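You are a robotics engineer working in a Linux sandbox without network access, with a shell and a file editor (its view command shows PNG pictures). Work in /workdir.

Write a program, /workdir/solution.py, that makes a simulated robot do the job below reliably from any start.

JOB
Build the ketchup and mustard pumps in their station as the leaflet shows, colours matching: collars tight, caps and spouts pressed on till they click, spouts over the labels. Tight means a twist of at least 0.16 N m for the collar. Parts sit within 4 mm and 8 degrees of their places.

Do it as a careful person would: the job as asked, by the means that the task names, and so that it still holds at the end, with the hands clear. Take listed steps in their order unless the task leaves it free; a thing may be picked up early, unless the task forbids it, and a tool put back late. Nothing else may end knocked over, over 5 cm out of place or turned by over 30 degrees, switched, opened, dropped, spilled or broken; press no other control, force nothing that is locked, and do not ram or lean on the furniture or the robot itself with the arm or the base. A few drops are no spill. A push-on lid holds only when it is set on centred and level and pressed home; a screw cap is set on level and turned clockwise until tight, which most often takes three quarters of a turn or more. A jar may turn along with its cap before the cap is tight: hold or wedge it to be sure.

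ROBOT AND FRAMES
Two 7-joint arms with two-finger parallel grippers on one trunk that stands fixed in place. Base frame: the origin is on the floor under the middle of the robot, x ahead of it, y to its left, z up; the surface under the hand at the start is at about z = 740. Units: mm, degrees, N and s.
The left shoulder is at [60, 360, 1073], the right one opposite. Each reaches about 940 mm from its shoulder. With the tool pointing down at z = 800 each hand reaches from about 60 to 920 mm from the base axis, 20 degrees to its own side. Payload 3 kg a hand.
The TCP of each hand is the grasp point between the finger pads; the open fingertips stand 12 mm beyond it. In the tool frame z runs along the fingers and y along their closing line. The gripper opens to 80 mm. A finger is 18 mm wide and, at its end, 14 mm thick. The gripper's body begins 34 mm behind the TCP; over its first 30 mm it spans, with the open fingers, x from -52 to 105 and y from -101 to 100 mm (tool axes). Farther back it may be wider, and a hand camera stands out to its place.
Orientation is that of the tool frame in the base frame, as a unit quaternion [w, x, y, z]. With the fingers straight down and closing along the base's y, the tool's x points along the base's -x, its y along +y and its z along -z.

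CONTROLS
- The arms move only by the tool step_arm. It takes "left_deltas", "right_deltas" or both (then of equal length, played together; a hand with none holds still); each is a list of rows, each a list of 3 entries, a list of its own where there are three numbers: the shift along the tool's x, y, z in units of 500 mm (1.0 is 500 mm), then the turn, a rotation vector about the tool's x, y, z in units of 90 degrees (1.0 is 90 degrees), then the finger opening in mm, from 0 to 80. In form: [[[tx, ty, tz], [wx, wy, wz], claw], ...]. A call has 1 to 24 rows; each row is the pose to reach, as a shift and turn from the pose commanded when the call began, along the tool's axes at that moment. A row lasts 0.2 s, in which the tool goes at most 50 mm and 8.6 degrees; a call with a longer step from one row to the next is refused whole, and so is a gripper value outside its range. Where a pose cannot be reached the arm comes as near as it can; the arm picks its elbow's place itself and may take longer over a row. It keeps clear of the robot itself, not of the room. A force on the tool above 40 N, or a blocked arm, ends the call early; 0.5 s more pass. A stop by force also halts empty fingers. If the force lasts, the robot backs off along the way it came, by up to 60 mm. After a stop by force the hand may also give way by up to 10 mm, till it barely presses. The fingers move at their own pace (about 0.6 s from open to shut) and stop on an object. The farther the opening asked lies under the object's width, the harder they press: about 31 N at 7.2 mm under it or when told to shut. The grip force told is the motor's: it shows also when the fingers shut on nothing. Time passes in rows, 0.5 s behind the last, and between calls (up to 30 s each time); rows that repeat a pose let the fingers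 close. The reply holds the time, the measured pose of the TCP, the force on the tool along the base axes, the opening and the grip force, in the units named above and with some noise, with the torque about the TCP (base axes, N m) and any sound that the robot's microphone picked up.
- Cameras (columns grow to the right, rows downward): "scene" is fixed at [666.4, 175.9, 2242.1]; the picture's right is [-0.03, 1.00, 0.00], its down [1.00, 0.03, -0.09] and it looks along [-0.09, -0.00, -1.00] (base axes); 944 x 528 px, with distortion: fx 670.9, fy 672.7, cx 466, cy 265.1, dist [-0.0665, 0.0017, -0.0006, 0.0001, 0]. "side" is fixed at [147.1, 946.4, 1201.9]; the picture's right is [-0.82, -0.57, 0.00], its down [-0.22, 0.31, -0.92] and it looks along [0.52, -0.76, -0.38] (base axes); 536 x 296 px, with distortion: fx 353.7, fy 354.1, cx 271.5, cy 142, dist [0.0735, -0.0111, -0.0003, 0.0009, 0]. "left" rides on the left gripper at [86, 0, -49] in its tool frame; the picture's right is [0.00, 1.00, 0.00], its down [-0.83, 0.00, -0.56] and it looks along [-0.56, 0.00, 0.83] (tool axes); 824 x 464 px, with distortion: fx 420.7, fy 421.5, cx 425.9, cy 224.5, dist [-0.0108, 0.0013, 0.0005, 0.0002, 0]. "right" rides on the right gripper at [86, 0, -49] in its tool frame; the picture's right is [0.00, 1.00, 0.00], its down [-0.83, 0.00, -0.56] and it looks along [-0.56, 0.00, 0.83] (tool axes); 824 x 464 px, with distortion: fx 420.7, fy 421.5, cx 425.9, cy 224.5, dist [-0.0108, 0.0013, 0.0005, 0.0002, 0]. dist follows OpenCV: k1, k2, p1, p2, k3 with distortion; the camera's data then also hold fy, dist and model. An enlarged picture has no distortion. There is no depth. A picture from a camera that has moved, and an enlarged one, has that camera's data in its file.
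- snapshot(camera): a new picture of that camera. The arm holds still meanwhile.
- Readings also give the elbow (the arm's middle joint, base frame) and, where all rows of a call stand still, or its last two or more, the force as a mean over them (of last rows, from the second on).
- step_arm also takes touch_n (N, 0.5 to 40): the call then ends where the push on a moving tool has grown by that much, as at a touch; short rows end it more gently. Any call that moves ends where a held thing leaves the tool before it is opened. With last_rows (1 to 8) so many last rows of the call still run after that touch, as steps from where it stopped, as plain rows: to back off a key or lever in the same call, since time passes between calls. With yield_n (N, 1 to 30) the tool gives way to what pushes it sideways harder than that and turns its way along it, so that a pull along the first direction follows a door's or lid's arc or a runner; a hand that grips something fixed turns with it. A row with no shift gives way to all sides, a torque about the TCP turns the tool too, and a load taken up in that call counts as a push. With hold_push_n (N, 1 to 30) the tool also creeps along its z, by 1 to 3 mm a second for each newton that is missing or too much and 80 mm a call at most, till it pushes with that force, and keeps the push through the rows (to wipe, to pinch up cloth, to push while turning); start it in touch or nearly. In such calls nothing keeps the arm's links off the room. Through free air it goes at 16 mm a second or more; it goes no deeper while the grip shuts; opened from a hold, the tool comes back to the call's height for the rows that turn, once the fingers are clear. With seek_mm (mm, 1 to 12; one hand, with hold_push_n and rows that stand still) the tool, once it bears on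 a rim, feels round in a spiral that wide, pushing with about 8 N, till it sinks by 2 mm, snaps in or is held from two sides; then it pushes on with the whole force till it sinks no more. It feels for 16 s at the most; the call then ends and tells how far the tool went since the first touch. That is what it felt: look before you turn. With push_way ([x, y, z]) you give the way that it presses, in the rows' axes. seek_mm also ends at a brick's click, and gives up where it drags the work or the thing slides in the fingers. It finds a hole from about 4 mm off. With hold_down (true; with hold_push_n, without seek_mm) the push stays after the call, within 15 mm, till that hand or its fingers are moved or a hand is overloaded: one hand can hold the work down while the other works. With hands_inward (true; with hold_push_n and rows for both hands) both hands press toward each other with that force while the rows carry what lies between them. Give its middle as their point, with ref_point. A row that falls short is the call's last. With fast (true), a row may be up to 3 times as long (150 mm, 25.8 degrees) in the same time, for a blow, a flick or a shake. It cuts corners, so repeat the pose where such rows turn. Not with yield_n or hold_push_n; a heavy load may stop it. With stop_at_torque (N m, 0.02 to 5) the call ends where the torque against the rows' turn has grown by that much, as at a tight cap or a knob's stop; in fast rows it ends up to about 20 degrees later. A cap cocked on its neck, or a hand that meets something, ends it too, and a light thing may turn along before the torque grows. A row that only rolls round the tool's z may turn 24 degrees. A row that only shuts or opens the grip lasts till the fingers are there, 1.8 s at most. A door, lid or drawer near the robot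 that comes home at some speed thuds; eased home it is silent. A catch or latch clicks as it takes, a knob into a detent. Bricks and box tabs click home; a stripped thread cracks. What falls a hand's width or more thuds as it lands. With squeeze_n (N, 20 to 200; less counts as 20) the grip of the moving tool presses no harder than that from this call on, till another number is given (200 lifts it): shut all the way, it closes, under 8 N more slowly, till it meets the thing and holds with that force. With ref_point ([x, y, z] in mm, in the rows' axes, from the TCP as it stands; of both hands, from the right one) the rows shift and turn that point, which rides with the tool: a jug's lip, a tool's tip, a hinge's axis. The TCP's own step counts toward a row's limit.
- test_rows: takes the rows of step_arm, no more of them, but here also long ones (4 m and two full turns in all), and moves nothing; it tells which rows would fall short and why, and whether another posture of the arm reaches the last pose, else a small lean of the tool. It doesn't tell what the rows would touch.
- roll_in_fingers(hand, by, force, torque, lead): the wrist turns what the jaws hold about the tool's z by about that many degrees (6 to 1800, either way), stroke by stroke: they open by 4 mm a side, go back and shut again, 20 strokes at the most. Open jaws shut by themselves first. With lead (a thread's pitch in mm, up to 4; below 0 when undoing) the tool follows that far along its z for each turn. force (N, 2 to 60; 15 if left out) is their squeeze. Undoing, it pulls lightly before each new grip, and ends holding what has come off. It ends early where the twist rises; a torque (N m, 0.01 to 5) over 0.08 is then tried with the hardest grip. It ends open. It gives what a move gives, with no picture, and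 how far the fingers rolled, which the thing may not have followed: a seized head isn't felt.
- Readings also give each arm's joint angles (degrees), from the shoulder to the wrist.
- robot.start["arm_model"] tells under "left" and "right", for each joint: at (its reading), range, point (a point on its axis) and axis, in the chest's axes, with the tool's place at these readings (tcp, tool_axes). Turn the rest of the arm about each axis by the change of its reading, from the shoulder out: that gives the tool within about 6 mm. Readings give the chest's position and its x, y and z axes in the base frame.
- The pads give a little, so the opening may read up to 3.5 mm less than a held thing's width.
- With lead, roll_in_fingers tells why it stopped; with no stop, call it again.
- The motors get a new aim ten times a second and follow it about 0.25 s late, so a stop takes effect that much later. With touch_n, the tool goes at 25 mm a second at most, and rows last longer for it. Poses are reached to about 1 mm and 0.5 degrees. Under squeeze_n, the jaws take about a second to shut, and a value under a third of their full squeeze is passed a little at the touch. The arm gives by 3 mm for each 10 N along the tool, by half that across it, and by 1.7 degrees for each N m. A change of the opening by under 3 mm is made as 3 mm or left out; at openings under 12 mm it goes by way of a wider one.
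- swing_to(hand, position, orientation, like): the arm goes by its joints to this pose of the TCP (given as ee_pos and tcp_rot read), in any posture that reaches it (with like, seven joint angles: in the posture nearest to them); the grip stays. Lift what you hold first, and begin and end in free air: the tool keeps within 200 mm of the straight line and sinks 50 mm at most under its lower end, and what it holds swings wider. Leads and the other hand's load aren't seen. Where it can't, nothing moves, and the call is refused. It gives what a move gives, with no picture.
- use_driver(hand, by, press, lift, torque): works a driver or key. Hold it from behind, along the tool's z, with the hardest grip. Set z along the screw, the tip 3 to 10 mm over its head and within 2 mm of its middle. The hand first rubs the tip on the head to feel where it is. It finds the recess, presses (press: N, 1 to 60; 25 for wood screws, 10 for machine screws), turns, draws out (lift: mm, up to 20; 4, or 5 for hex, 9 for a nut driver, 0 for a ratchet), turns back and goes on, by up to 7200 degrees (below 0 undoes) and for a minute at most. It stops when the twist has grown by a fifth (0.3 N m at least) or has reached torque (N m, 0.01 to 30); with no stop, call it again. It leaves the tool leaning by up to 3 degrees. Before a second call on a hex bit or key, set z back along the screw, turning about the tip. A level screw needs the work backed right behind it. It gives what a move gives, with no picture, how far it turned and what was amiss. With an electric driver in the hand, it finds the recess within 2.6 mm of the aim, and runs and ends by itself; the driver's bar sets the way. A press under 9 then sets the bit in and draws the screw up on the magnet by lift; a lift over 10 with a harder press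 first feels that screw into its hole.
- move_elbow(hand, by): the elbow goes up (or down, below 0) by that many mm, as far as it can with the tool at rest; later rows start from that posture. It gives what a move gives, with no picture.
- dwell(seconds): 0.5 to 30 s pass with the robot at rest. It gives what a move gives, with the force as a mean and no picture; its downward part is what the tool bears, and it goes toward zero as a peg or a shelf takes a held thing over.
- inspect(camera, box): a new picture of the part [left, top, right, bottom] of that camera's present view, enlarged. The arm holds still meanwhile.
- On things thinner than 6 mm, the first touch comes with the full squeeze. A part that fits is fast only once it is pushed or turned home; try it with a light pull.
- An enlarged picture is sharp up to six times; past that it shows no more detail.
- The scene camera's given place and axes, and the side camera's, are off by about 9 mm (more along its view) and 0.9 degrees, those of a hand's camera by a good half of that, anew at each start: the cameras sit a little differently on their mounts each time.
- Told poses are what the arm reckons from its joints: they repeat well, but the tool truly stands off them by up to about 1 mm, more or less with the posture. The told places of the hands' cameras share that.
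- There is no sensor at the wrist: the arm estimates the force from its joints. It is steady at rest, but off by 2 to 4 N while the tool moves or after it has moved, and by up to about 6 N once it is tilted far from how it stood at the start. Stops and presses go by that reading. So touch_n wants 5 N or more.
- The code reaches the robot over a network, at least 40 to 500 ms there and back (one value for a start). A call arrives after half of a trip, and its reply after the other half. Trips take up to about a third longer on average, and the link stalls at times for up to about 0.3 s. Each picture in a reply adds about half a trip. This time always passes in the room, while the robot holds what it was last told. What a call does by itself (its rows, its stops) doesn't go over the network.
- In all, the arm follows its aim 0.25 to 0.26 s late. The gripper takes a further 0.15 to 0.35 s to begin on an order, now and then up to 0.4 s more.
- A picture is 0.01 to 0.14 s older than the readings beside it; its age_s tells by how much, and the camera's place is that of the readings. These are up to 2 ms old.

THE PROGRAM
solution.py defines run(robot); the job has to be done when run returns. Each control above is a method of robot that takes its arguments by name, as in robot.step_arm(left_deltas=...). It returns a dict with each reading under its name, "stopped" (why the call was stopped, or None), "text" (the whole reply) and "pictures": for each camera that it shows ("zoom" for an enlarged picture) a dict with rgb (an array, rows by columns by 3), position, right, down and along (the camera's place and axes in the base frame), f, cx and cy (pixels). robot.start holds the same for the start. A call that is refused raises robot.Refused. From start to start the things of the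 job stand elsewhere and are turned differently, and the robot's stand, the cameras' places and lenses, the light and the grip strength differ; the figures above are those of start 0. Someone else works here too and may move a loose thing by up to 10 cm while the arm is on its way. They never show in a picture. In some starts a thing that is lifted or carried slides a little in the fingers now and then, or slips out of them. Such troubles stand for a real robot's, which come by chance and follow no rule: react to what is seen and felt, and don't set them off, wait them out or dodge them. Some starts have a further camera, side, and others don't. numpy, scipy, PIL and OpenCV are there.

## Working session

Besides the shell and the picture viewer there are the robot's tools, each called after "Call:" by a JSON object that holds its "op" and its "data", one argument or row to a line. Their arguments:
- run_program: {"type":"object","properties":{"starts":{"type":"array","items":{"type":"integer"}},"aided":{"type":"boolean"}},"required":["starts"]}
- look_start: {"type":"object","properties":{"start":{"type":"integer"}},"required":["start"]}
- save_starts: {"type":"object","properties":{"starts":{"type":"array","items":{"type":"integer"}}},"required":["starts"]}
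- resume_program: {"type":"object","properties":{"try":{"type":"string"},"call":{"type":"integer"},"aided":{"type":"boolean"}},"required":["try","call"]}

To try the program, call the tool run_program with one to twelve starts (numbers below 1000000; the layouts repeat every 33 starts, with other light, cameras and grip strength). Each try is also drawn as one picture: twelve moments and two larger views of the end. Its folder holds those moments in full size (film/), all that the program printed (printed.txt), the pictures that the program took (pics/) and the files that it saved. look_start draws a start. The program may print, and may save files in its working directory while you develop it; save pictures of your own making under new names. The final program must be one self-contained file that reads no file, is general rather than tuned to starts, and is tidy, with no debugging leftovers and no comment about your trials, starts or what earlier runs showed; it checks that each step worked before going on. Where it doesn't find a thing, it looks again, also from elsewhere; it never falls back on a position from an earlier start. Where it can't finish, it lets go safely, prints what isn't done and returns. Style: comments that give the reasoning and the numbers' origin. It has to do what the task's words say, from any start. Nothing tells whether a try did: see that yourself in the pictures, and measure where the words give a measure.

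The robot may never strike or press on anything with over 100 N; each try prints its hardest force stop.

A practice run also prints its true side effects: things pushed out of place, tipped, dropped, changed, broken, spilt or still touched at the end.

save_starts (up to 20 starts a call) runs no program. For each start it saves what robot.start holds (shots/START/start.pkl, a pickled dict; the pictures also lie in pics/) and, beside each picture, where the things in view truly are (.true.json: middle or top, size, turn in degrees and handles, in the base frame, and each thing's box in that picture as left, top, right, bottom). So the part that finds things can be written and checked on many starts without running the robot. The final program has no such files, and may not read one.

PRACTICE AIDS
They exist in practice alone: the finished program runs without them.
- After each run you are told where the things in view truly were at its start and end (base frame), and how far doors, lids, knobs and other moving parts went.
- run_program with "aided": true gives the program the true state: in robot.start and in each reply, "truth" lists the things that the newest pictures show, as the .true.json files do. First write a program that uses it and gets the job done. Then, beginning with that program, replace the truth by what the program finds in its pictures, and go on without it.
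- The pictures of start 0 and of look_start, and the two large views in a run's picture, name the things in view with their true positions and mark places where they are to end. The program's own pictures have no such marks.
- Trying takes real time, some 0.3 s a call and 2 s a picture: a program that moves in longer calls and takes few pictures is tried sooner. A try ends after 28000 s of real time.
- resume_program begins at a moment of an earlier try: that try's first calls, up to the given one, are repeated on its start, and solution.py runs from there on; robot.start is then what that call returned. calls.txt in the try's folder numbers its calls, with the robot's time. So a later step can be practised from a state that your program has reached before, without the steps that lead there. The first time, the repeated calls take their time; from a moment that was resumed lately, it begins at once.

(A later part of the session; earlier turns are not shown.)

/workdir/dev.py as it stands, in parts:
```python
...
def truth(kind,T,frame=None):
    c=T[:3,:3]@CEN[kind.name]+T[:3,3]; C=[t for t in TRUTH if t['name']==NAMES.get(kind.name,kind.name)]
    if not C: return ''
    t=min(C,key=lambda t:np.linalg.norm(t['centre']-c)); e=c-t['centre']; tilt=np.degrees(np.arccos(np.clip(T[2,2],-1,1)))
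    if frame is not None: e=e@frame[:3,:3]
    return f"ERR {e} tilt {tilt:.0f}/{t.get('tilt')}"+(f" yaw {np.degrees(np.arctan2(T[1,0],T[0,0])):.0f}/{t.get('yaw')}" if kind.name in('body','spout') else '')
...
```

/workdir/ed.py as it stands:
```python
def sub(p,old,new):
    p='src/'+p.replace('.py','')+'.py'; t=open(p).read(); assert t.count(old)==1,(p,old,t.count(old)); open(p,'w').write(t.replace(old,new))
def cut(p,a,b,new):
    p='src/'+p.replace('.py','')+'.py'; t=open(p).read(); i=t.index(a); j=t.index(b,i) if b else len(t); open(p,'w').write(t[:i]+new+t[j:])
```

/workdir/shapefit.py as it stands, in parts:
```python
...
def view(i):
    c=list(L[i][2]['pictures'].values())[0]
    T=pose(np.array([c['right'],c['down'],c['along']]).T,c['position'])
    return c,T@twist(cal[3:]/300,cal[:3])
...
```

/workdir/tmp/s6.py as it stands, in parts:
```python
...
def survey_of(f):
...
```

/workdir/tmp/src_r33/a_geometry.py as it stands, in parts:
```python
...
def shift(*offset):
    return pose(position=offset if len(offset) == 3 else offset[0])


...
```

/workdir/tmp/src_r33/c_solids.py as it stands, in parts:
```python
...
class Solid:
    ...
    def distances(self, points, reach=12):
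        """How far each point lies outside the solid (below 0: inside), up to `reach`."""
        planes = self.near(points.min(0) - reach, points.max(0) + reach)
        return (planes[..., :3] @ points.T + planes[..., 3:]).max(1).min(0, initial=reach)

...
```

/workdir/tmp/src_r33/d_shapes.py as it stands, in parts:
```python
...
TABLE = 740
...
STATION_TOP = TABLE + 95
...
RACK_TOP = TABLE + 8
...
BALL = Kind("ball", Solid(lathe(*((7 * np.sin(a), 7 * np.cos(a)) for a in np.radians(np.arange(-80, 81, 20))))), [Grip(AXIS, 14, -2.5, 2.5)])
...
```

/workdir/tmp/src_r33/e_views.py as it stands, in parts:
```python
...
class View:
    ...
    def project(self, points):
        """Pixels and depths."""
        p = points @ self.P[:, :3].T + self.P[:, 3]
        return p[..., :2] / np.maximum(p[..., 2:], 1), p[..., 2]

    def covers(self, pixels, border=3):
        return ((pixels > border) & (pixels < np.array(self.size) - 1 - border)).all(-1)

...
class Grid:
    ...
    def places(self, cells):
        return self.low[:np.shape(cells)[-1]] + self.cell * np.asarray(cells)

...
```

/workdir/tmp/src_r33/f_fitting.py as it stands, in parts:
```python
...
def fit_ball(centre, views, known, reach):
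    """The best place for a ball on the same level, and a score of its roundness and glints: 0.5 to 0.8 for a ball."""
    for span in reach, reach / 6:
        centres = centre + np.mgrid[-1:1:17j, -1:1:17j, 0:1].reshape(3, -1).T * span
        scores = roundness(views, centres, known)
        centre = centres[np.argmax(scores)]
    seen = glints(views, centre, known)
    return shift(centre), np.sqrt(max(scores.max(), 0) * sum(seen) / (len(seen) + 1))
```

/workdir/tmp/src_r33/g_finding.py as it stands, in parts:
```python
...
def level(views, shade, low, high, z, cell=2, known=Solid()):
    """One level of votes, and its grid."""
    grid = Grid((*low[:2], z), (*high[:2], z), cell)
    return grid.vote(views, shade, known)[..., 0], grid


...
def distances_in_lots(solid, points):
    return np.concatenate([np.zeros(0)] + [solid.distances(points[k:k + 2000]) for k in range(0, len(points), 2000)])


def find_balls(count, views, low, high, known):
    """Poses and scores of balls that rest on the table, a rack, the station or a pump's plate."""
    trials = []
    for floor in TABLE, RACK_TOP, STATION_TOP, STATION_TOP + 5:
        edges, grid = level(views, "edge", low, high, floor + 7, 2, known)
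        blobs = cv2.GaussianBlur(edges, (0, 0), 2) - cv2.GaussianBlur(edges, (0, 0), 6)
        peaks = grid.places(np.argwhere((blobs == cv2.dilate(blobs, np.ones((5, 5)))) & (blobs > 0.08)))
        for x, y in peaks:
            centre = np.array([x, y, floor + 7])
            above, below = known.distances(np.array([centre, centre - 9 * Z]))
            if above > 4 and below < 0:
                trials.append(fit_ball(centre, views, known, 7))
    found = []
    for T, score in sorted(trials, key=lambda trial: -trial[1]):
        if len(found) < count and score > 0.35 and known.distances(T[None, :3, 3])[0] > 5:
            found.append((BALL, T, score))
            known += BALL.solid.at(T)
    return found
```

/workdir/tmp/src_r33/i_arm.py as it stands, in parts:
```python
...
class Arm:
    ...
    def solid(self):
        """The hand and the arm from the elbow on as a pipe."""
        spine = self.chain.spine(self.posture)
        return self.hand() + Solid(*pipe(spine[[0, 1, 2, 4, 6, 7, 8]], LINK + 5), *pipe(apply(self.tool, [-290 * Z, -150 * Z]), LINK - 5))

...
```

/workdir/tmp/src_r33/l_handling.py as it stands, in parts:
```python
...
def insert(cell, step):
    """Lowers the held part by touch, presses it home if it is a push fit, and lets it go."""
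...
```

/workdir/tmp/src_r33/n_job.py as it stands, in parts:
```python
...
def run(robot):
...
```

```bash
cd /workdir && cat src/m_tidying.py src/n_job.py; sed -n 1,126p src/c_solids.py
```

```text
# ----------------------------------------------------------------------------------------------
# Making room. A part that lies in a tight corner is laid on a free patch before the pumps grow in the way.
# ----------------------------------------------------------------------------------------------

# The wall between the station's wells is this thick.
PARTITION = 32


def costs_in_turn(cell):
    """For each small part, the cost of an easy grasp when its turn has come."""
    places, costs = [part.place for part in cell.parts], {}
    for step in leaflet_steps():
        step.part = choose_part(cell, step)
        if step.kind is not BODY and step.part.pose is not None:
            plan = picking(cell, step.part, among=cell.solid(step.part))
            costs[step.part] = plan.cost if plan else np.inf
        step.settle(cell)
    for part, place in zip(cell.parts, places):
        part.place, part.built = place, False
    return costs


def blockers(cell, part):
    """The nearest small loose part without which a hand could get at this one, if there is any."""
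    loose = [other for other in cell.parts if other is not part and other.kind is not BODY and other.pose is not None]
    loose.sort(key=lambda other: np.linalg.norm(other.middle - part.middle))
    return list(islice((other for other in loose[:3] if picking(cell, part, among=cell.solid(part, other))), 1))


def station_detour(cell, stuck, hemmed):
    """If the station blocks a stuck part: a place a little nearer to the robot where it doesn't, the parts that
    can then be had with ease, and the parts in its way."""
    def easy_cost(part, station, without):
        plan = picking(cell, part, among=cell.without_station(*without) + station)
        return plan.cost if plan else 10

    def trial(T):
        swept = np.vstack([apply(P, skin) for P in between(home, T, 10, 10)])
        yield 0 if furniture.distances(swept).min() > least else np.inf
        in_way = [part for part in cell.parts if part.pose is not None and part.kind.solid.at(part.pose).distances(swept).min() < 8]
        yield sum(5 if part.kind is BODY else 1 for part in in_way)
        yield from (easy_cost(part, STATION.at(T), hemmed + in_way) for part in behind)
        yield Plan(home=home, aside=T, behind=behind, in_way=in_way)

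    home, skin, furniture = cell.station, STATION.skin(10), cell.room.only(cell.room.high[:, 2] > TABLE)
    behind = [part for part in hemmed if stuck and easy_cost(part, Solid(), hemmed) < 10 == easy_cost(part, STATION.at(home), hemmed)]
    # The station may stand close by a rack to begin with.
    least = min(4, furniture.distances(apply(home, skin)).min() - 0.5)
    shifts = product((-30, -50, -70), range(-60, 61, 20)) if set(behind) & set(stuck) else []
    return cheapest((np.hypot(x, y) / 60, trial(shift(x, y, 0) @ home)) for x, y in shifts)


def clearing_plan(cell):
    """The parts to be laid elsewhere, in their order, and the station's detour if it needs one. A part is stuck if
    the hand would brush something on its way to it."""
    hemmed, stuck = [], []
    for part, later in costs_in_turn(cell).items():
        if later > 3:
            now = plan.cost if (plan := picking(cell, part)) else np.inf
            log("hemmed", part, part.middle, round(later, 1), round(now, 1))
            if now > 7:
                first = blockers(cell, part)
                hemmed, stuck = [*first, *hemmed, part], stuck + [part] * (not first)
            elif later > now + 1:
                hemmed.append(part)
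    if detour := station_detour(cell, stuck, hemmed):
        log("detour", detour.aside[:3, 3] - detour.home[:3, 3], round(detour.cost, 1), *detour.in_way)
        hemmed, cell.reserved = detour.in_way + hemmed, STATION.at(detour.home) + STATION.at(detour.aside)
    for part in hemmed:
        part.to_clear = 3
    return hemmed, detour


def clear_away(cell, hemmed, in_work=None):
    """Lays the hemmed-in parts on free patches, as far as they can be got at. What a setback has left of that, in
    a hand or astray, comes first."""
    for part in cell.parts:
        if part is not in_work and part.holder:
            set_down(cell, part)
        elif part is not in_work and part.pose is None and part.last_seen is not None:
            cell.search(part)
    for part in hemmed:
        if part.to_clear and part is not in_work and not part.built and part.pose is not None and (plan := picking(cell, part)):
            part.to_clear -= 1
            pick(cell, part, plan)
            part.to_clear = 0
            set_down(cell, part)


def move_station(cell, goal):
    """Carries the empty station there by its partition, just clear of the table, and finds it again."""
    def trial(arm, T):
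        yield awkwardness(arm, T, []) + crowding(solid, [T, *way_in(T)], opening)
        cost, posture = arm.reach(ways := [arm.way_out(T), [T, motion @ T]], solid)
        yield cost
        yield Plan(arm=arm, tool=T, gate=ways[0][-1], posture=posture)

    if apart(cell.station, goal)[0] < 3:
        return
    solid, motion, opening = cell.solid(), goal @ inverse(cell.station), PARTITION + 2 * TAKING
    plan = cheapest((0, trial(arm, cell.station @ leaning((0, 0, -10), azimuth, lean)))
                    for arm, azimuth, lean in product(cell.arms, (90, -90), (0, 10, -10)))
    if plan is None:
        raise Setback("no hand gets at the station")
    arm, T, cell.station_in_doubt = plan.arm, plan.tool, True
    arm.swing(plan.gate, plan.posture)
    arm.opening = opening
    arm.descend(up(T, 30))
    arm.feel_way(T)
    arm.set_fingers(0)
    if abs(arm.gap - PARTITION + 1) > 3:
        raise Setback("the fingers got no hold of the station")
    # The arm gives by 3 mm for each 10 N that it bears.
    arm.play([P for A, B in pairwise([T, up(T, 10), up(motion @ T, 10), motion @ T]) for P in between(A, B, 5, 5)])
    arm.let_go()
    cell.station = goal
    cell.search_station()
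    if apart(cell.station, goal)[0] > 4:
        raise Setback("the station isn't where it should be")


def clear_behind_station(cell, detour):
    """Moves the station aside, lays the parts that it blocked elsewhere, and puts it back."""
    if any(part.to_clear for part in detour.behind):
        clear_away(cell, detour.in_way)
        move_station(cell, detour.aside)
    # The parts may block each other.
    clear_away(cell, 2 * detour.behind)
    move_station(cell, detour.home)
# ----------------------------------------------------------------------------------------------
# The job.
# ----------------------------------------------------------------------------------------------

TRIES = 10


def withdraw(cell):
    """After a setback both hands get clear of the work; one that holds a part keeps it."""
    for arm in cell.arms:
        room = (cell.solid() + arm.other.hand()).distances(arm.tool[None, :3, 3], 50)[0]
        if arm.load is None and (arm.opening == 0 or room < 50):
            with suppress(Setback):
                arm.let_go(80)
    for arm in cell.arms:
        with suppress(Setback):
            arm.rise()


def persevere(cell, name, action, *arguments):
    """Takes an action up again after each setback. Tells whether it is done."""
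    for _ in range(TRIES):
        try:
            if cell.station_in_doubt:
                cell.search_station()
            action(cell, *arguments)
            return True
        except Setback as setback:
            print(f"{name}: {setback}")
            withdraw(cell)
    return False


def carry_out(cell, step, hemmed):
    clear_away(cell, hemmed, step.part)
    put_in(cell, step)
    if step.kind is COLLAR:
        screw_down(cell, step)
    elif step.kind in (CAP, SPOUT):
        press_home(cell, step)


def run(robot):
    cell, steps = Cell(robot), leaflet_steps()
    # What three tours don't show is sought again when its turn comes.
    for _ in range(3):
        if cell.station is None or any(part.pose is None for part in cell.parts):
            cell.survey(cell.tour())
    if cell.station is not None:
        hemmed, detour = clearing_plan(cell)
        if detour:
            persevere(cell, "making room", clear_behind_station, detour)
        while steps and persevere(cell, steps[0].name, carry_out, steps[0], hemmed):
            steps.pop(0)
    for arm in cell.arms:
        with suppress(Setback):
            if arm.load:
                set_down(cell, arm.load)
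        with suppress(Setback):
            arm.park()
    print("Not done: " + ", ".join(step.name for step in steps) if steps else "Both pumps are built.")
# ----------------------------------------------------------------------------------------------
# Solids. Every shape is a few convex pieces; a piece is a stack of rings of corner points.
# ----------------------------------------------------------------------------------------------


def circle(centre, axis, radius, count=32):
    axis = unit(axis)
    u = unit(np.cross(Y if abs(axis[0]) > 0.9 else X, axis))
    return centre + radius * spin(axis, np.arange(count) * 2 * np.pi / count) @ u


def lathe(*profile, at=(0, 0)):
    """A round piece along z, from pairs of height and radius."""
    return np.array([circle(np.array([*at, z]), Z, radius) for z, radius in profile])


def slab(*profile):
    """A four-sided piece along z, from triples of height, x range and y range."""
    return np.array([[[x[0], y[0], z], [x[1], y[0], z], [x[1], y[1], z], [x[0], y[1], z]] for z, x, y in profile], float)


def box(x, y, z):
    return slab((z[0], x, y), (z[1], x, y))


def pipe(path, radius):
    """The pieces of a tube along a line of points."""
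    path = np.array(path, float)
    ways = unit(np.diff(path, axis=0))
    rings = [circle(p, way, radius, 16) for p, way in zip(path, [ways[0], *(ways[:-1] + ways[1:]), ways[-1]])]
    return [np.array(pair) for pair in zip(rings, rings[1:])]


def bounding_planes(piece):
    """Sixteen planes round the piece and one at each end, as rows of normal and offset."""
    axis = unit(np.cross(piece[0, 1] - piece[0, 0], piece[0, 2] - piece[0, 1]))
    axis = axis * np.sign(axis @ (piece[-1].mean(0) - piece[0].mean(0)))
    outward = spin(axis, np.arange(16) * np.pi / 8) @ unit(piece[0, 1] - piece[0, 0])
    first, last = (piece[0] @ outward.T).max(0), (piece[-1] @ outward.T).max(0)
    length = axis @ (piece[-1].mean(0) - piece[0].mean(0))
    taper = (last - first) / length * (len(piece) == 2)
    normals = np.vstack([unit(outward - taper[:, None] * axis), axis, -axis])
    return np.c_[normals, -(piece.reshape(-1, 3) @ normals.T).max(0)]


def evenly(line, spacing):
    """Points along a line of points, no farther apart than the spacing."""
    way = np.r_[0, np.cumsum(np.linalg.norm(np.diff(line, axis=0), axis=1))]
    steps = np.linspace(0, way[-1], int(np.ceil(way[-1] / spacing)) + 1)
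    return np.stack([np.interp(steps, way, column) for column in line.T], 1)


class Solid:
    def __init__(self, *pieces, planes=None, shades=""):
        self.pieces, self.shades = pieces, np.broadcast_to(shades, len(pieces))
        self.planes = np.array([bounding_planes(p) for p in pieces]).reshape(-1, 18, 4) if planes is None else planes
        self.low = np.array([p.min((0, 1)) for p in pieces]).reshape(-1, 3)
        self.high = np.array([p.max((0, 1)) for p in pieces]).reshape(-1, 3)

    def at(self, T, shade=None):
        return Solid(*(apply(T, p) for p in self.pieces), planes=self.planes @ inverse(T), shades=shade or self.shades)

    def __add__(self, other):
        return Solid(*self.pieces, *other.pieces, planes=np.r_[self.planes, other.planes], shades=np.r_[self.shades, other.shades])

    def only(self, chosen):
        return Solid(*(self.pieces[k] for k in np.flatnonzero(chosen)), planes=self.planes[chosen])

    def skin(self, spacing):
        """Points all over the surface."""
        points = []
        for piece in self.pieces:
            ends = piece[[0, -1]].mean(1, keepdims=True) + 0 * piece[:1]
            rings = np.concatenate([ends[:1], piece, ends[1:]])
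            for a, b in zip(rings, rings[1:]):
                for t in np.linspace(0, 1, int(np.linalg.norm(b - a, axis=1).max() / spacing) + 2):
                    ring = a + t * (b - a)
                    edges = zip(ring, np.roll(ring, 1, 0)) if len(ring) == 4 else [[*ring, ring[0]]]
                    points += [evenly(np.array(edge), spacing) for edge in edges]
        points = np.vstack(points)
        # Where points crowd, the outermost one of each small cell is enough.
        points = points[np.argsort(-np.linalg.norm(points - points.mean(0), axis=1))]
        return points[np.unique(np.round(points / (0.7 * spacing)), axis=0, return_index=True)[1]]

    def near(self, low, high):
        return self.planes[(self.low < high).all(1) & (self.high > low).all(1)]

    def distances(self, points, reach=12):
        """How far each point lies outside the solid (below 0: inside), up to `reach`."""
        planes = self.near(points.min(0) - reach, points.max(0) + reach)
        return (planes[..., :3] @ points.T + planes[..., 3:]).max(1).min(0, initial=reach)

    def far_distances(self, points, reach):
        """The same for points well outside, where the way round a piece's rim is the longer one."""
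        planes = self.near(points.min(0) - reach, points.max(0) + reach)
        heights = np.maximum(planes[..., :3] @ points.T + planes[..., 3:], 0)
        return np.hypot(heights[:, :-2].max(1), heights[:, -2:].max(1)).min(0, initial=reach)

    def hides(self, eye, points, slack=0.0):
        """Whether the line of sight to each point passes through a piece that is grown by `slack`."""
        planes = self.near(np.minimum(points.min(0), eye) - slack, np.maximum(points.max(0), eye) + slack)
        start = (planes[..., :3] @ eye + planes[..., 3] - slack)[..., None]
        rate = planes[..., :3] @ (points - eye).T + 1e-9
        crossing = -start / rate
        enters, leaves = np.where(rate < 0, crossing, 0).max(1), np.where(rate > 0, crossing, 1).min(1)
        return (np.maximum(enters, 0) < np.minimum(leaves, 1)).any(0)


@lru_cache(64)
def fingers(opening):
    """The task gives the fingertips; behind the pads the pictures show the fingers flaring outward."""
    inner = opening / 2
    tip = box((-9, 9), (inner, inner + 14), (-7, 12))
    root = slab((-35, (-11, 11), (inner, inner + 27)), (-22, (-11, 11), (inner, inner + 27)))
    flare = slab((-22, (-11, 11), (inner, inner + 26)), (-7, (-9.5, 9.5), (inner, inner + 15)))
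    return Solid(*(piece * [1, side, 1] for piece in (tip, root, flare) for side in (1, -1)))


# The hand behind the fingers, as the other hand's camera shows it: palm, plug box, camera, its stalk,
# flange, and the knob and cable beside the flange.
HAND = Solid(slab((-100, (-31, 31), (-102, 102)), (-34, (-19, 19), (-102, 102))),
             box((-53, -20), (-18, 18), (-78, -38)),
             apply(shift(93, 0, -60) @ turn(Y, -34), box((-14, 14), (-14, 14), (-14, 14))),
             *pipe([(25, 0, -92), (90, 0, -62)], 6),
             lathe((-160, 44), (-100, 44)),
             box((-22, 22), (-92, 92), (-138, -100)))
```

```bash
cd /workdir && cat tmp/s6.py; cat t_plan.py; cat mods.py; sed -n 1,117p src/a_geometry.py | grep -n "^def \|^import\|^from" 
```

```text
"""spring regression over recorded surveys: s6.py folder.."""
import sys; sys.path.insert(0,'.')
from sv import *
import re
def survey_of(f):
    rec,S=load(f); k0=int(re.search(r'\[(\d+) \d+s\] found',open('runs/'+f+'/log.txt').read())[1])
    k1=min(k for k in S if k>=k0) if isinstance(S,dict) else k0
    cell,steps=dev.restore(G,None,dict(S[k1],start=rec[0][2])); V=[]
    for k in range(k0+1):
        if rec[k][0]=='snapshot':
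            cell.reading=rec[k-1][2]; a=next(a for a in cell.arms if a.side==rec[k][1]['camera']); V.append(View(dev.unpack(rec[k][2])['pictures'][a.side],a,fingers(a.gap).at(a.tool)+a.other.solid()))
    cell.room=Solid(*cell.room.pieces,shades=['steel']+['']*(len(cell.room.pieces)-1))
    return cell,V
if __name__=='__main__':
  for f in sys.argv[1:]:
    s=int(f.split('start')[1])%33; cell,V=survey_of(f); out=[]; t=time.time()
    cell.parts=[p for p in cell.parts if p.kind is not BALL]+[Part(SPRING,'steel')]
    for p in cell.parts:
        if p.kind is SPRING: p.place=None
    def lg(*a):
        k,T=a[-1]; c=T[:3,3]; tr=min((x for x in tl.truth(s) if x['name']=='spring'),key=lambda x:np.linalg.norm(x['centre']-c)); e=c-tr['centre']
        out.append(f"{a[-2]:.2f} "+(f"e{np.linalg.norm(e):.1f} t{abs(min(angle_between(T[:3,2],Z),angle_between(T[:3,2],-Z))-min(tr['tilt'],180-tr['tilt'])):.0f}/{tr['tilt']};" if np.linalg.norm(e)<20 else f"FALSE{c.round()}"))
    G['truth']=lambda k,T:(k,T); G['log']=lg
    cell.identify(V,cell.low,cell.high); print(f,*out,'%.0fs'%(time.time()-t),flush=True)
from sv import *
st=dev.records(folder(0))[0][2]
def world(s):
    cell=Cell(SimpleNamespace(start=st)); room,cell.station,P,cell.low,cell.high=pickle.load(open(f'tmp/world{s}.pkl','rb')); cell.room=Solid(*room)
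    for p,T in zip(cell.parts,P): p.pose=None if T is None else rested(p.kind,T@turn(Z,heading(T[2])+90) if p.kind.round else T,8)
    return cell
def fake_down(cell,part,plan):
    T0=part.pose; part.holder,part.place,part.grip=plan.arm,inverse(plan.grasp.tool),plan.grasp.grip
    d=setting_down(cell,part); part.holder=None
    if d is None: part.place=T0; return ' NOROOM'
    part.failures.append(d.tool)
    T=d.tool@inverse(plan.grasp.tool)
    if part.kind is BODY and T0[2,2]>.9: T=T@turn(X,56,(0,0,-40))
    else: T=shift(T[:3,3]-T0[:3,3])@turn(Z,heading(d.tool[:3,1])-heading((T0@plan.grasp.tool)[:3,1]),T0[:3,3])@T0
    floor=RACK_TOP if cell.room.distances(d.tool[None,:3,3]*[1,1,0]+744*Z)[0]<0 else TABLE
    part.place=up(T,floor-apply(T,part.kind.skin)[:,2].min()); return f'>down{d.tool[:2,3].round()}c{d.cost:.1f}'
if __name__=='__main__':
  for s in map(int,sys.argv[1:]):
    cell=world(s); t=time.time(); out=[]; G['log']=lambda *a:out.append(' '.join(map(str,a[1:]))); hem,det=clearing_plan(cell); hem=list(dict.fromkeys(hem)); out+=[f'hem {[str(p) for p in hem]} t{time.time()-t:.0f}']
    for sp in (det.home,det.aside) if det else ():
        cell.station=sp
        for part in list(hem):
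            if part in (det.behind if sp is det.aside else det.in_way) and (plan:=picking(cell,part)): hem.remove(part); out.append(f'CLEAR {part} {"aside" if sp is det.aside else "first"} {plan.arm.side[0]}{"!"*(plan.least<0)}'+fake_down(cell,part,plan))
        cell.station=det.home
    for step in leaflet_steps():
        for part in list(hem):
            if not part.built and (plan:=picking(cell,part)): hem.remove(part); out.append(f'CLEAR {part} before {step.name} {plan.arm.side[0]}{"!"*(plan.least<0)}'+fake_down(cell,part,plan))
        if choose_part(cell,step).pose is None: out.append('MISSING'); step.part=choose_part(cell,step); step.settle(cell); continue
        part=step.part=choose_part(cell,step); t=time.time(); txt=part.kind.name[:3]; odd=False
        for _ in range(3):
            P=planner_for(cell,step); plan=picking(cell,part,P.onward_costs)
            if plan is None: txt+=f' NONE{part.pose[:3,3].round()}'; odd=True; break
            a,g=plan.arm,plan.grasp; pl=P.placing(a,g); txt+=f' {a.side[0]}{lean_of(part.pose@g.tool):.0f}'+'!'*(plan.least<0)+'t'*(part.kind is SPOUT and g.width==10)
            if not pl and (m:=P.meeting(a,g)): txt+='>H'; pl=P.placing(a.other,m.grasp)
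            odd|=plan.least<0 or plan.cost>2.5 and not (part.kind in(SPOUT,SPRING) and 6<plan.cost<7)
            if pl: txt+=f'>{lean_of(pl.gate):.0f} c{plan.cost:.1f}'; break
            txt+=fake_down(cell,part,plan); odd=True
        else: txt+=' STUCK'
        if time.time()-t>15: txt+=f' t{time.time()-t:.0f}'; odd=True
        step.settle(cell); t=time.time()
        if step.kind is COLLAR:
            p=plan_strokes(cell,step); txt+=' screw NONE' if p is None else f' screw {p.arm.side[0]}{p.length} l{lean_of(p.tool):.0f}'; odd|=p is None or p.length<60
        if step.kind is SPOUT:
            p=picking(cell,part,planner_for(cell,step).onward_costs); txt+=' press NONE' if p is None else f' press {p.arm.side[0]}{lean_of(p.grasp.tool):.0f} {p.grasp.tool[:3,3]}'; odd|=p is None or p.grasp.width<30
        if time.time()-t>15: txt+=f' t{time.time()-t:.0f}'; odd=True
        out+=[txt]*bool(odd)
    print(s,' | '.join(out),flush=True)
import glob,os
def load(upto='z'):
    g={'__name__':'sol'}
    for f in sorted(glob.glob('/workdir/src/*.py')):
        if os.path.basename(f)[0]<=upto: exec(compile(open(f).read(),f,'exec'),g)
    return g
1:import heapq
2:import re
3:from contextlib import suppress
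4:from dataclasses import dataclass
5:from functools import cached_property, lru_cache
6:from itertools import cycle, islice, pairwise, product
7:from types import SimpleNamespace
9:import cv2
10:import numpy as np
11:from scipy.ndimage import gaussian_filter, map_coordinates
12:from scipy.optimize import differential_evolution, least_squares, minimize
13:from scipy.spatial.transform import Rotation
22:def unit(v):
27:def pose(rotation=np.eye(3), position=(0, 0, 0)):
33:def shift(*offset):
37:def spin(axis, radians):
44:def turn(axis, degrees, about=(0, 0, 0)):
49:def back(T, mm):
53:def up(T, mm):
57:def raised(T, z):
61:def inverse(T):
66:def apply(T, points):
70:def rotation_vector(T):
74:def twist(vector, position=(0, 0, 0)):
79:def angle_between(a, b):
83:def apart(A, B):
88:def between(A, B, step_mm, step_degrees):
96:def aligned(T, direction):
103:def heading(vector):
107:def wrap(degrees):
115:def leaning(position, azimuth, lean):
```

```bash
cd /workdir && cat > tmp/b10.py <<'E'
"""ball candidate regression"""
import sys; sys.path.insert(0,'.'); sys.path.insert(0,'tmp')
from s6 import *
from scipy.ndimage import gaussian_filter
for f in sys.argv[1:]:
    s=int(f.split('start')[1])%33; cell,V=survey_of(f); known=cell.solid(*[p for p in cell.parts if p.kind is BALL])
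    TR=[np.array(x['centre']) for x in tl.truth(s) if x['name']=='valve ball']; out=[]
    C={'old':[], 'hes':[]}
    for floor in TABLE,RACK_TOP,STATION_TOP, STATION_TOP + 5:
        edges,grid=level(V,'edge',cell.low,cell.high,floor+7,2,known)
        xx,yy,xy=(gaussian_filter(edges,2.5,order=o) for o in ((2,0),(0,2),(1,1)))
        for nm,blobs,th in ('old',cv2.GaussianBlur(edges,(0,0),2)-cv2.GaussianBlur(edges,(0,0),6),0.08),('hes',-(xx+yy)/2-np.hypot((xx-yy)/2,xy),0.005):
            ix=np.argwhere((blobs==cv2.dilate(blobs,np.ones((5,5))))&(blobs>th))
            for (x,y),i in zip(grid.places(ix),ix):
                c=np.array([x,y,floor+7]); a,b=known.distances(np.array([c,c-9*Z]))
                if a>4 and b<0: C[nm].append([*c,blobs[tuple(i)]])
    for nm,c in C.items():
        c=np.array(c); o=[]
        for t in TR:
            d=np.linalg.norm(c[:,:3]-t,axis=1); k=d.argmin(); o.append(f'{d[k]:.0f}:{c[k,3]:.3f}')
        out.append(f'{nm} n{len(c)} '+' '.join(o))
    print(f,' | '.join(out),flush=True)
E
(python tmp/b10.py 033_start{31,20,24,28,29} 032_start{19,21,22,25} > tmp/o1.txt &  python tmp/b10.py 033_start{30,32,4,15,2} 032_start{26,27} 031_start{23,8} > tmp/o2.txt; wait); cat tmp/o1.txt tmp/o2.txt
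```

```text
033_start31 old n296 2:0.397 36:0.106 1:0.305 1:0.505 | hes n164 4:0.019 4:0.019 6:0.015 1:0.027
033_start20 old n254 1:0.509 2:0.451 2:0.491 | hes n143 2:0.029 4:0.031 4:0.029
033_start24 old n306 0:0.516 1:0.514 26:0.080 1:0.496 | hes n175 3:0.028 1:0.029 13:0.014 1:0.024
033_start28 old n293 3:0.444 3:0.341 6:0.298 2:0.478 | hes n161 2:0.022 3:0.019 7:0.011 3:0.019
033_start29 old n293 0:0.483 2:0.394 2:0.465 1:0.489 | hes n157 2:0.033 9:0.010 4:0.024 3:0.023
032_start19 old n260 3:0.494 2:0.410 4:0.429 2:0.287 | hes n178 2:0.026 3:0.021 4:0.023 2:0.018
032_start21 old n289 0:0.542 1:0.514 5:0.369 3:0.318 | hes n162 0:0.032 1:0.032 5:0.020 4:0.013
032_start22 old n261 2:0.366 3:0.414 2:0.446 1:0.484 | hes n154 1:0.021 2:0.025 2:0.024 1:0.026
032_start25 old n285 2:0.384 1:0.502 3:0.358 0:0.522 | hes n147 0:0.022 1:0.025 6:0.016 2:0.030
033_start30 old n288 5:0.351 3:0.470 1:0.495 3:0.504 | hes n168 6:0.015 2:0.027 1:0.025 2:0.028
033_start32 old n280 2:0.368 1:0.382 3:0.351 1:0.500 | hes n155 2:0.019 2:0.024 6:0.018 2:0.027
033_start4 old n267 2:0.508 2:0.463 4:0.474 2:0.487 | hes n150 2:0.027 1:0.024 1:0.025 2:0.026
033_start15 old n298 1:0.512 4:0.427 2:0.453 0:0.465 | hes n164 1:0.028 7:0.020 2:0.023 4:0.024
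033_start2 old n271 1:0.499 1:0.495 1:0.399 2:0.476 | hes n159 1:0.028 2:0.027 1:0.022 4:0.028
032_start26 old n291 1:0.480 0:0.465 1:0.473 | hes n165 1:0.026 2:0.021 2:0.024
032_start27 old n259 1:0.514 3:0.380 2:0.516 1:0.498 | hes n161 1:0.029 4:0.020 0:0.032 1:0.024
031_start23 old n270 3:0.381 1:0.522 2:0.339 6:0.289 | hes n162 1:0.022 1:0.034 2:0.024 8:0.015
031_start8 old n275 4:0.338 3:0.352 0:0.268 2:0.259 | hes n160 6:0.024 10:0.017 2:0.019 2:0.017
```

```bash
cd /workdir && python - <<'E'
from ed import *
cut('g_finding.py','def find_balls(','    found = []\n    for T, score','''def find_balls(count, views, low, high, known, least):
    """Poses and scores of balls that rest on the table, a rack, the station or a pump's plate."""
    trials = []
    for floor in TABLE, RACK_TOP, STATION_TOP, STATION_TOP + 5:
        edges, grid = level(views, "edge", low, high, floor + 7, 2, known)
        blobs = cv2.GaussianBlur(edges, (0, 0), 2) - cv2.GaussianBlur(edges, (0, 0), 6)
        # A ball gives 0.25 or more. Beside a rack, it is only a bulge on the line that the plate's edge leaves.
        cells = np.argwhere(blobs > 0.12)
        centres = grid.places(np.c_[cells, np.zeros(len(cells))])
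        blobs[tuple(cells[(distances_in_lots(known, centres) < 5) | (distances_in_lots(known, centres - 9 * Z) >= 0)].T)] = 0
        peaks = (blobs == cv2.dilate(blobs, np.ones((5, 5))))[tuple(cells.T)] & (blobs[tuple(cells.T)] > 0)
        trials += [fit_ball(centre, views, known, 7) for centre in centres[peaks]]
''')
sub('g_finding.py','score > 0.35 and known.distances(T[None, :3, 3])[0] > 5','score > least and known.distances(T[None, :3, 3])[0] > 3')
E
grep -n "def sub\|def cut" -A6 ed.py; sed -n '/^def find_balls/,$p' src/g_finding.py
cat > tmp/b11.py <<'E'
"""ball regression"""
import sys; sys.path.insert(0,'.'); sys.path.insert(0,'tmp')
from s6 import *
for f in sys.argv[1:]:
    s=int(f.split('start')[1])%33; cell,V=survey_of(f); known=cell.solid(*[p for p in cell.parts if p.kind is BALL]); t=time.time()
    TR=np.array([x['centre'] for x in tl.truth(s) if x['name']=='valve ball'])
    print(f,*[f'{sc:.2f} e{np.linalg.norm(TR-T[:3,3],axis=1).min():.1f};' for _,T,sc in find_balls(5,V,cell.low,cell.high,known,0.25)],'%.0fs'%(time.time()-t),flush=True)
E
(python tmp/b11.py 033_start{31,20,24,28,29} 032_start{19,21,22,25} > tmp/o1.txt &  python tmp/b11.py 033_start{30,32,4,15,2} 032_start{26,27} 031_start{23,8} > tmp/o2.txt; wait); cat tmp/o1.txt tmp/o2.txt
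```

```text
1:def sub(p,old,new):
2-    p='src/'+p.replace('.py','')+'.py'; t=open(p).read(); assert t.count(old)==1,(p,old,t.count(old)); open(p,'w').write(t.replace(old,new))
3:def cut(p,a,b,new):
4-    p='src/'+p.replace('.py','')+'.py'; t=open(p).read(); i=t.index(a); j=t.index(b,i) if b else len(t); open(p,'w').write(t[:i]+new+t[j:])
def find_balls(count, views, low, high, known, least):
    """Poses and scores of balls that rest on the table, a rack, the station or a pump's plate."""
    trials = []
    for floor in TABLE, RACK_TOP, STATION_TOP, STATION_TOP + 5:
        edges, grid = level(views, "edge", low, high, floor + 7, 2, known)
        blobs = cv2.GaussianBlur(edges, (0, 0), 2) - cv2.GaussianBlur(edges, (0, 0), 6)
        # A ball gives 0.25 or more. Beside a rack, it is only a bulge on the line that the plate's edge leaves.
        cells = np.argwhere(blobs > 0.12)
        centres = grid.places(np.c_[cells, np.zeros(len(cells))])
        blobs[tuple(cells[(distances_in_lots(known, centres) < 5) | (distances_in_lots(known, centres - 9 * Z) >= 0)].T)] = 0
        peaks = (blobs == cv2.dilate(blobs, np.ones((5, 5))))[tuple(cells.T)] & (blobs[tuple(cells.T)] > 0)
        trials += [fit_ball(centre, views, known, 7) for centre in centres[peaks]]
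    found = []
    for T, score in sorted(trials, key=lambda trial: -trial[1]):
        if len(found) < count and score > least and known.distances(T[None, :3, 3])[0] > 3:
            found.append((BALL, T, score))
            known += BALL.solid.at(T)
    return found
Still running in the background as job /tmp/bash_jobs.1000/a94b26cb2407 (pid 11639).
```

```bash
cd /workdir && sleep 60; cat tmp/o1.txt tmp/o2.txt
```

```text
033_start31 0.76 e0.3; 0.70 e2.3; 0.65 e0.3; 0.55 e0.5; 0.37 e123.8; 81s
033_start20 0.80 e0.7; 0.80 e50.6; 0.73 e0.7; 0.60 e1.2; 54s
033_start24 0.77 e0.5; 0.74 e1.5; 0.72 e0.4; 0.65 e1.1; 67s
033_start28 0.73 e0.8; 0.66 e1.4; 0.58 e0.5; 0.50 e1.2; 0.29 e215.3; 82s
033_start29 0.85 e1.2; 0.77 e0.4; 0.77 e0.4; 0.62 e0.9; 0.34 e388.4; 59s
032_start19 0.75 e0.6; 0.65 e1.0; 0.61 e1.8; 0.59 e1.0; 0.40 e122.5; 54s
032_start21 0.72 e0.9; 0.69 e0.4; 0.62 e0.8; 0.62 e0.8; 0.30 e185.7; 72s
032_start22 0.78 e0.8; 0.77 e0.4; 0.76 e1.3; 0.74 e2.1; 0.29 e199.2; 68s
032_start25 0.84 e0.9; 0.73 e0.2; 0.71 e0.9; 0.69 e1.8; 0.30 e187.5; 65s
033_start30 0.78 e1.1; 0.78 e1.3; 0.74 e1.2; 0.65 e1.3; 73s
033_start32 0.78 e0.7; 0.74 e0.4; 0.74 e0.3; 0.56 e0.4; 65s
033_start4 0.78 e1.1; 0.77 e0.9; 0.77 e1.8; 0.71 e1.1; 0.33 e154.1; 74s
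033_start15 0.78 e0.8; 0.78 e1.1; 0.69 e0.3; 0.59 e0.4; 71s
033_start2 0.81 e0.3; 0.71 e0.5; 0.69 e0.5; 0.69 e1.7; 51s
032_start26 0.80 e1.2; 0.77 e0.8; 0.71 e0.2; 0.59 e278.8; 59s
032_start27 0.70 e0.9; 0.67 e0.2; 0.63 e1.1; 0.59 e0.4; 54s
031_start23 0.70 e0.9; 0.68 e1.0; 0.53 e1.1; 0.51 e0.2; 0.29 e403.9; 67s
031_start8 0.65 e0.6; 0.62 e0.4; 0.61 e0.6; 0.61 e1.7; 0.34 e67.6; 71s
```

```bash
cd /workdir && python - <<'E'
from ed import *
sub('f_fitting.py','''    for span in reach, reach / 6:
        centres''','''    views = [view for view in views if view.covers(view.project(centre)[0])]
    for span in reach, reach / 6:
        centres''')
sub('f_fitting.py','''        centre = centres[np.argmax(scores)]
    seen''','''        centre = centres[np.argmax(scores)]
        if scores.max() < 0.1:
            return shift(centre), 0
    seen''')
sub('g_finding.py','blobs > 0.12','blobs > 0.17')
E
cat > tmp/b12.py <<'E'
import sys; sys.path.insert(0,'.'); sys.path.insert(0,'tmp')
from s6 import *
import cProfile,pstats
f='033_start24'; cell,V=survey_of(f); known=cell.solid(*[p for p in cell.parts if p.kind is BALL]); t=time.time()
cProfile.run('r=find_balls(5,V,cell.low,cell.high,known,0.25)','tmp/prof'); print([(T[:3,3],round(s,2)) for _,T,s in r]); pstats.Stats('tmp/prof').sort_stats('cumtime').print_stats(14)
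E
python tmp/b12.py | cut -c1-150 | grep -v "^$"
```

```text
[(array([ 876.8, -111.6,  747. ]), np.float64(0.77)), (array([558.8, 244.9, 747. ]), np.float64(0.74)), (array([599.7, 262.7, 747. ]), np.float64(0.72
Sat Dec 26 07:02:51 2026    tmp/prof
         2897290 function calls in 24.996 seconds
   Ordered by: cumulative time
   List reduced from 166 to 14 due to restriction <14>
   ncalls  tottime  percall  cumtime  percall filename:lineno(function)
        1    0.000    0.000   24.996   24.996 {built-in method builtins.exec}
        1    0.000    0.000   24.995   24.995 <string>:1(<module>)
        1    0.011    0.011   24.995   24.995 /workdir/src/g_finding.py:187(find_balls)
      187    0.026    0.000   23.530    0.126 /workdir/src/f_fitting.py:153(fit_ball)
      366    0.885    0.002   19.974    0.055 /workdir/src/f_fitting.py:117(roundness)
    21384    1.006    0.000    9.374    0.000 /workdir/src/f_fitting.py:130(<genexpr>)
    34823    6.715    0.000    6.715    0.000 /workdir/src/e_views.py:30(project)
   303915    5.138    0.000    5.138    0.000 {method 'reduce' of 'numpy.ufunc' objects}
    12551    0.135    0.000    3.688    0.000 /workdir/src/f_fitting.py:136(in_sight)
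      168    0.394    0.002    3.366    0.020 /workdir/src/f_fitting.py:140(glints)
    26238    0.044    0.000    3.160    0.000 {method 'sum' of 'numpy.ndarray' objects}
    25102    1.614    0.000    2.956    0.000 /workdir/src/c_solids.py:99(hides)
    17410    0.088    0.000    2.877    0.000 /workdir/src/e_views.py:84(lookup)
```

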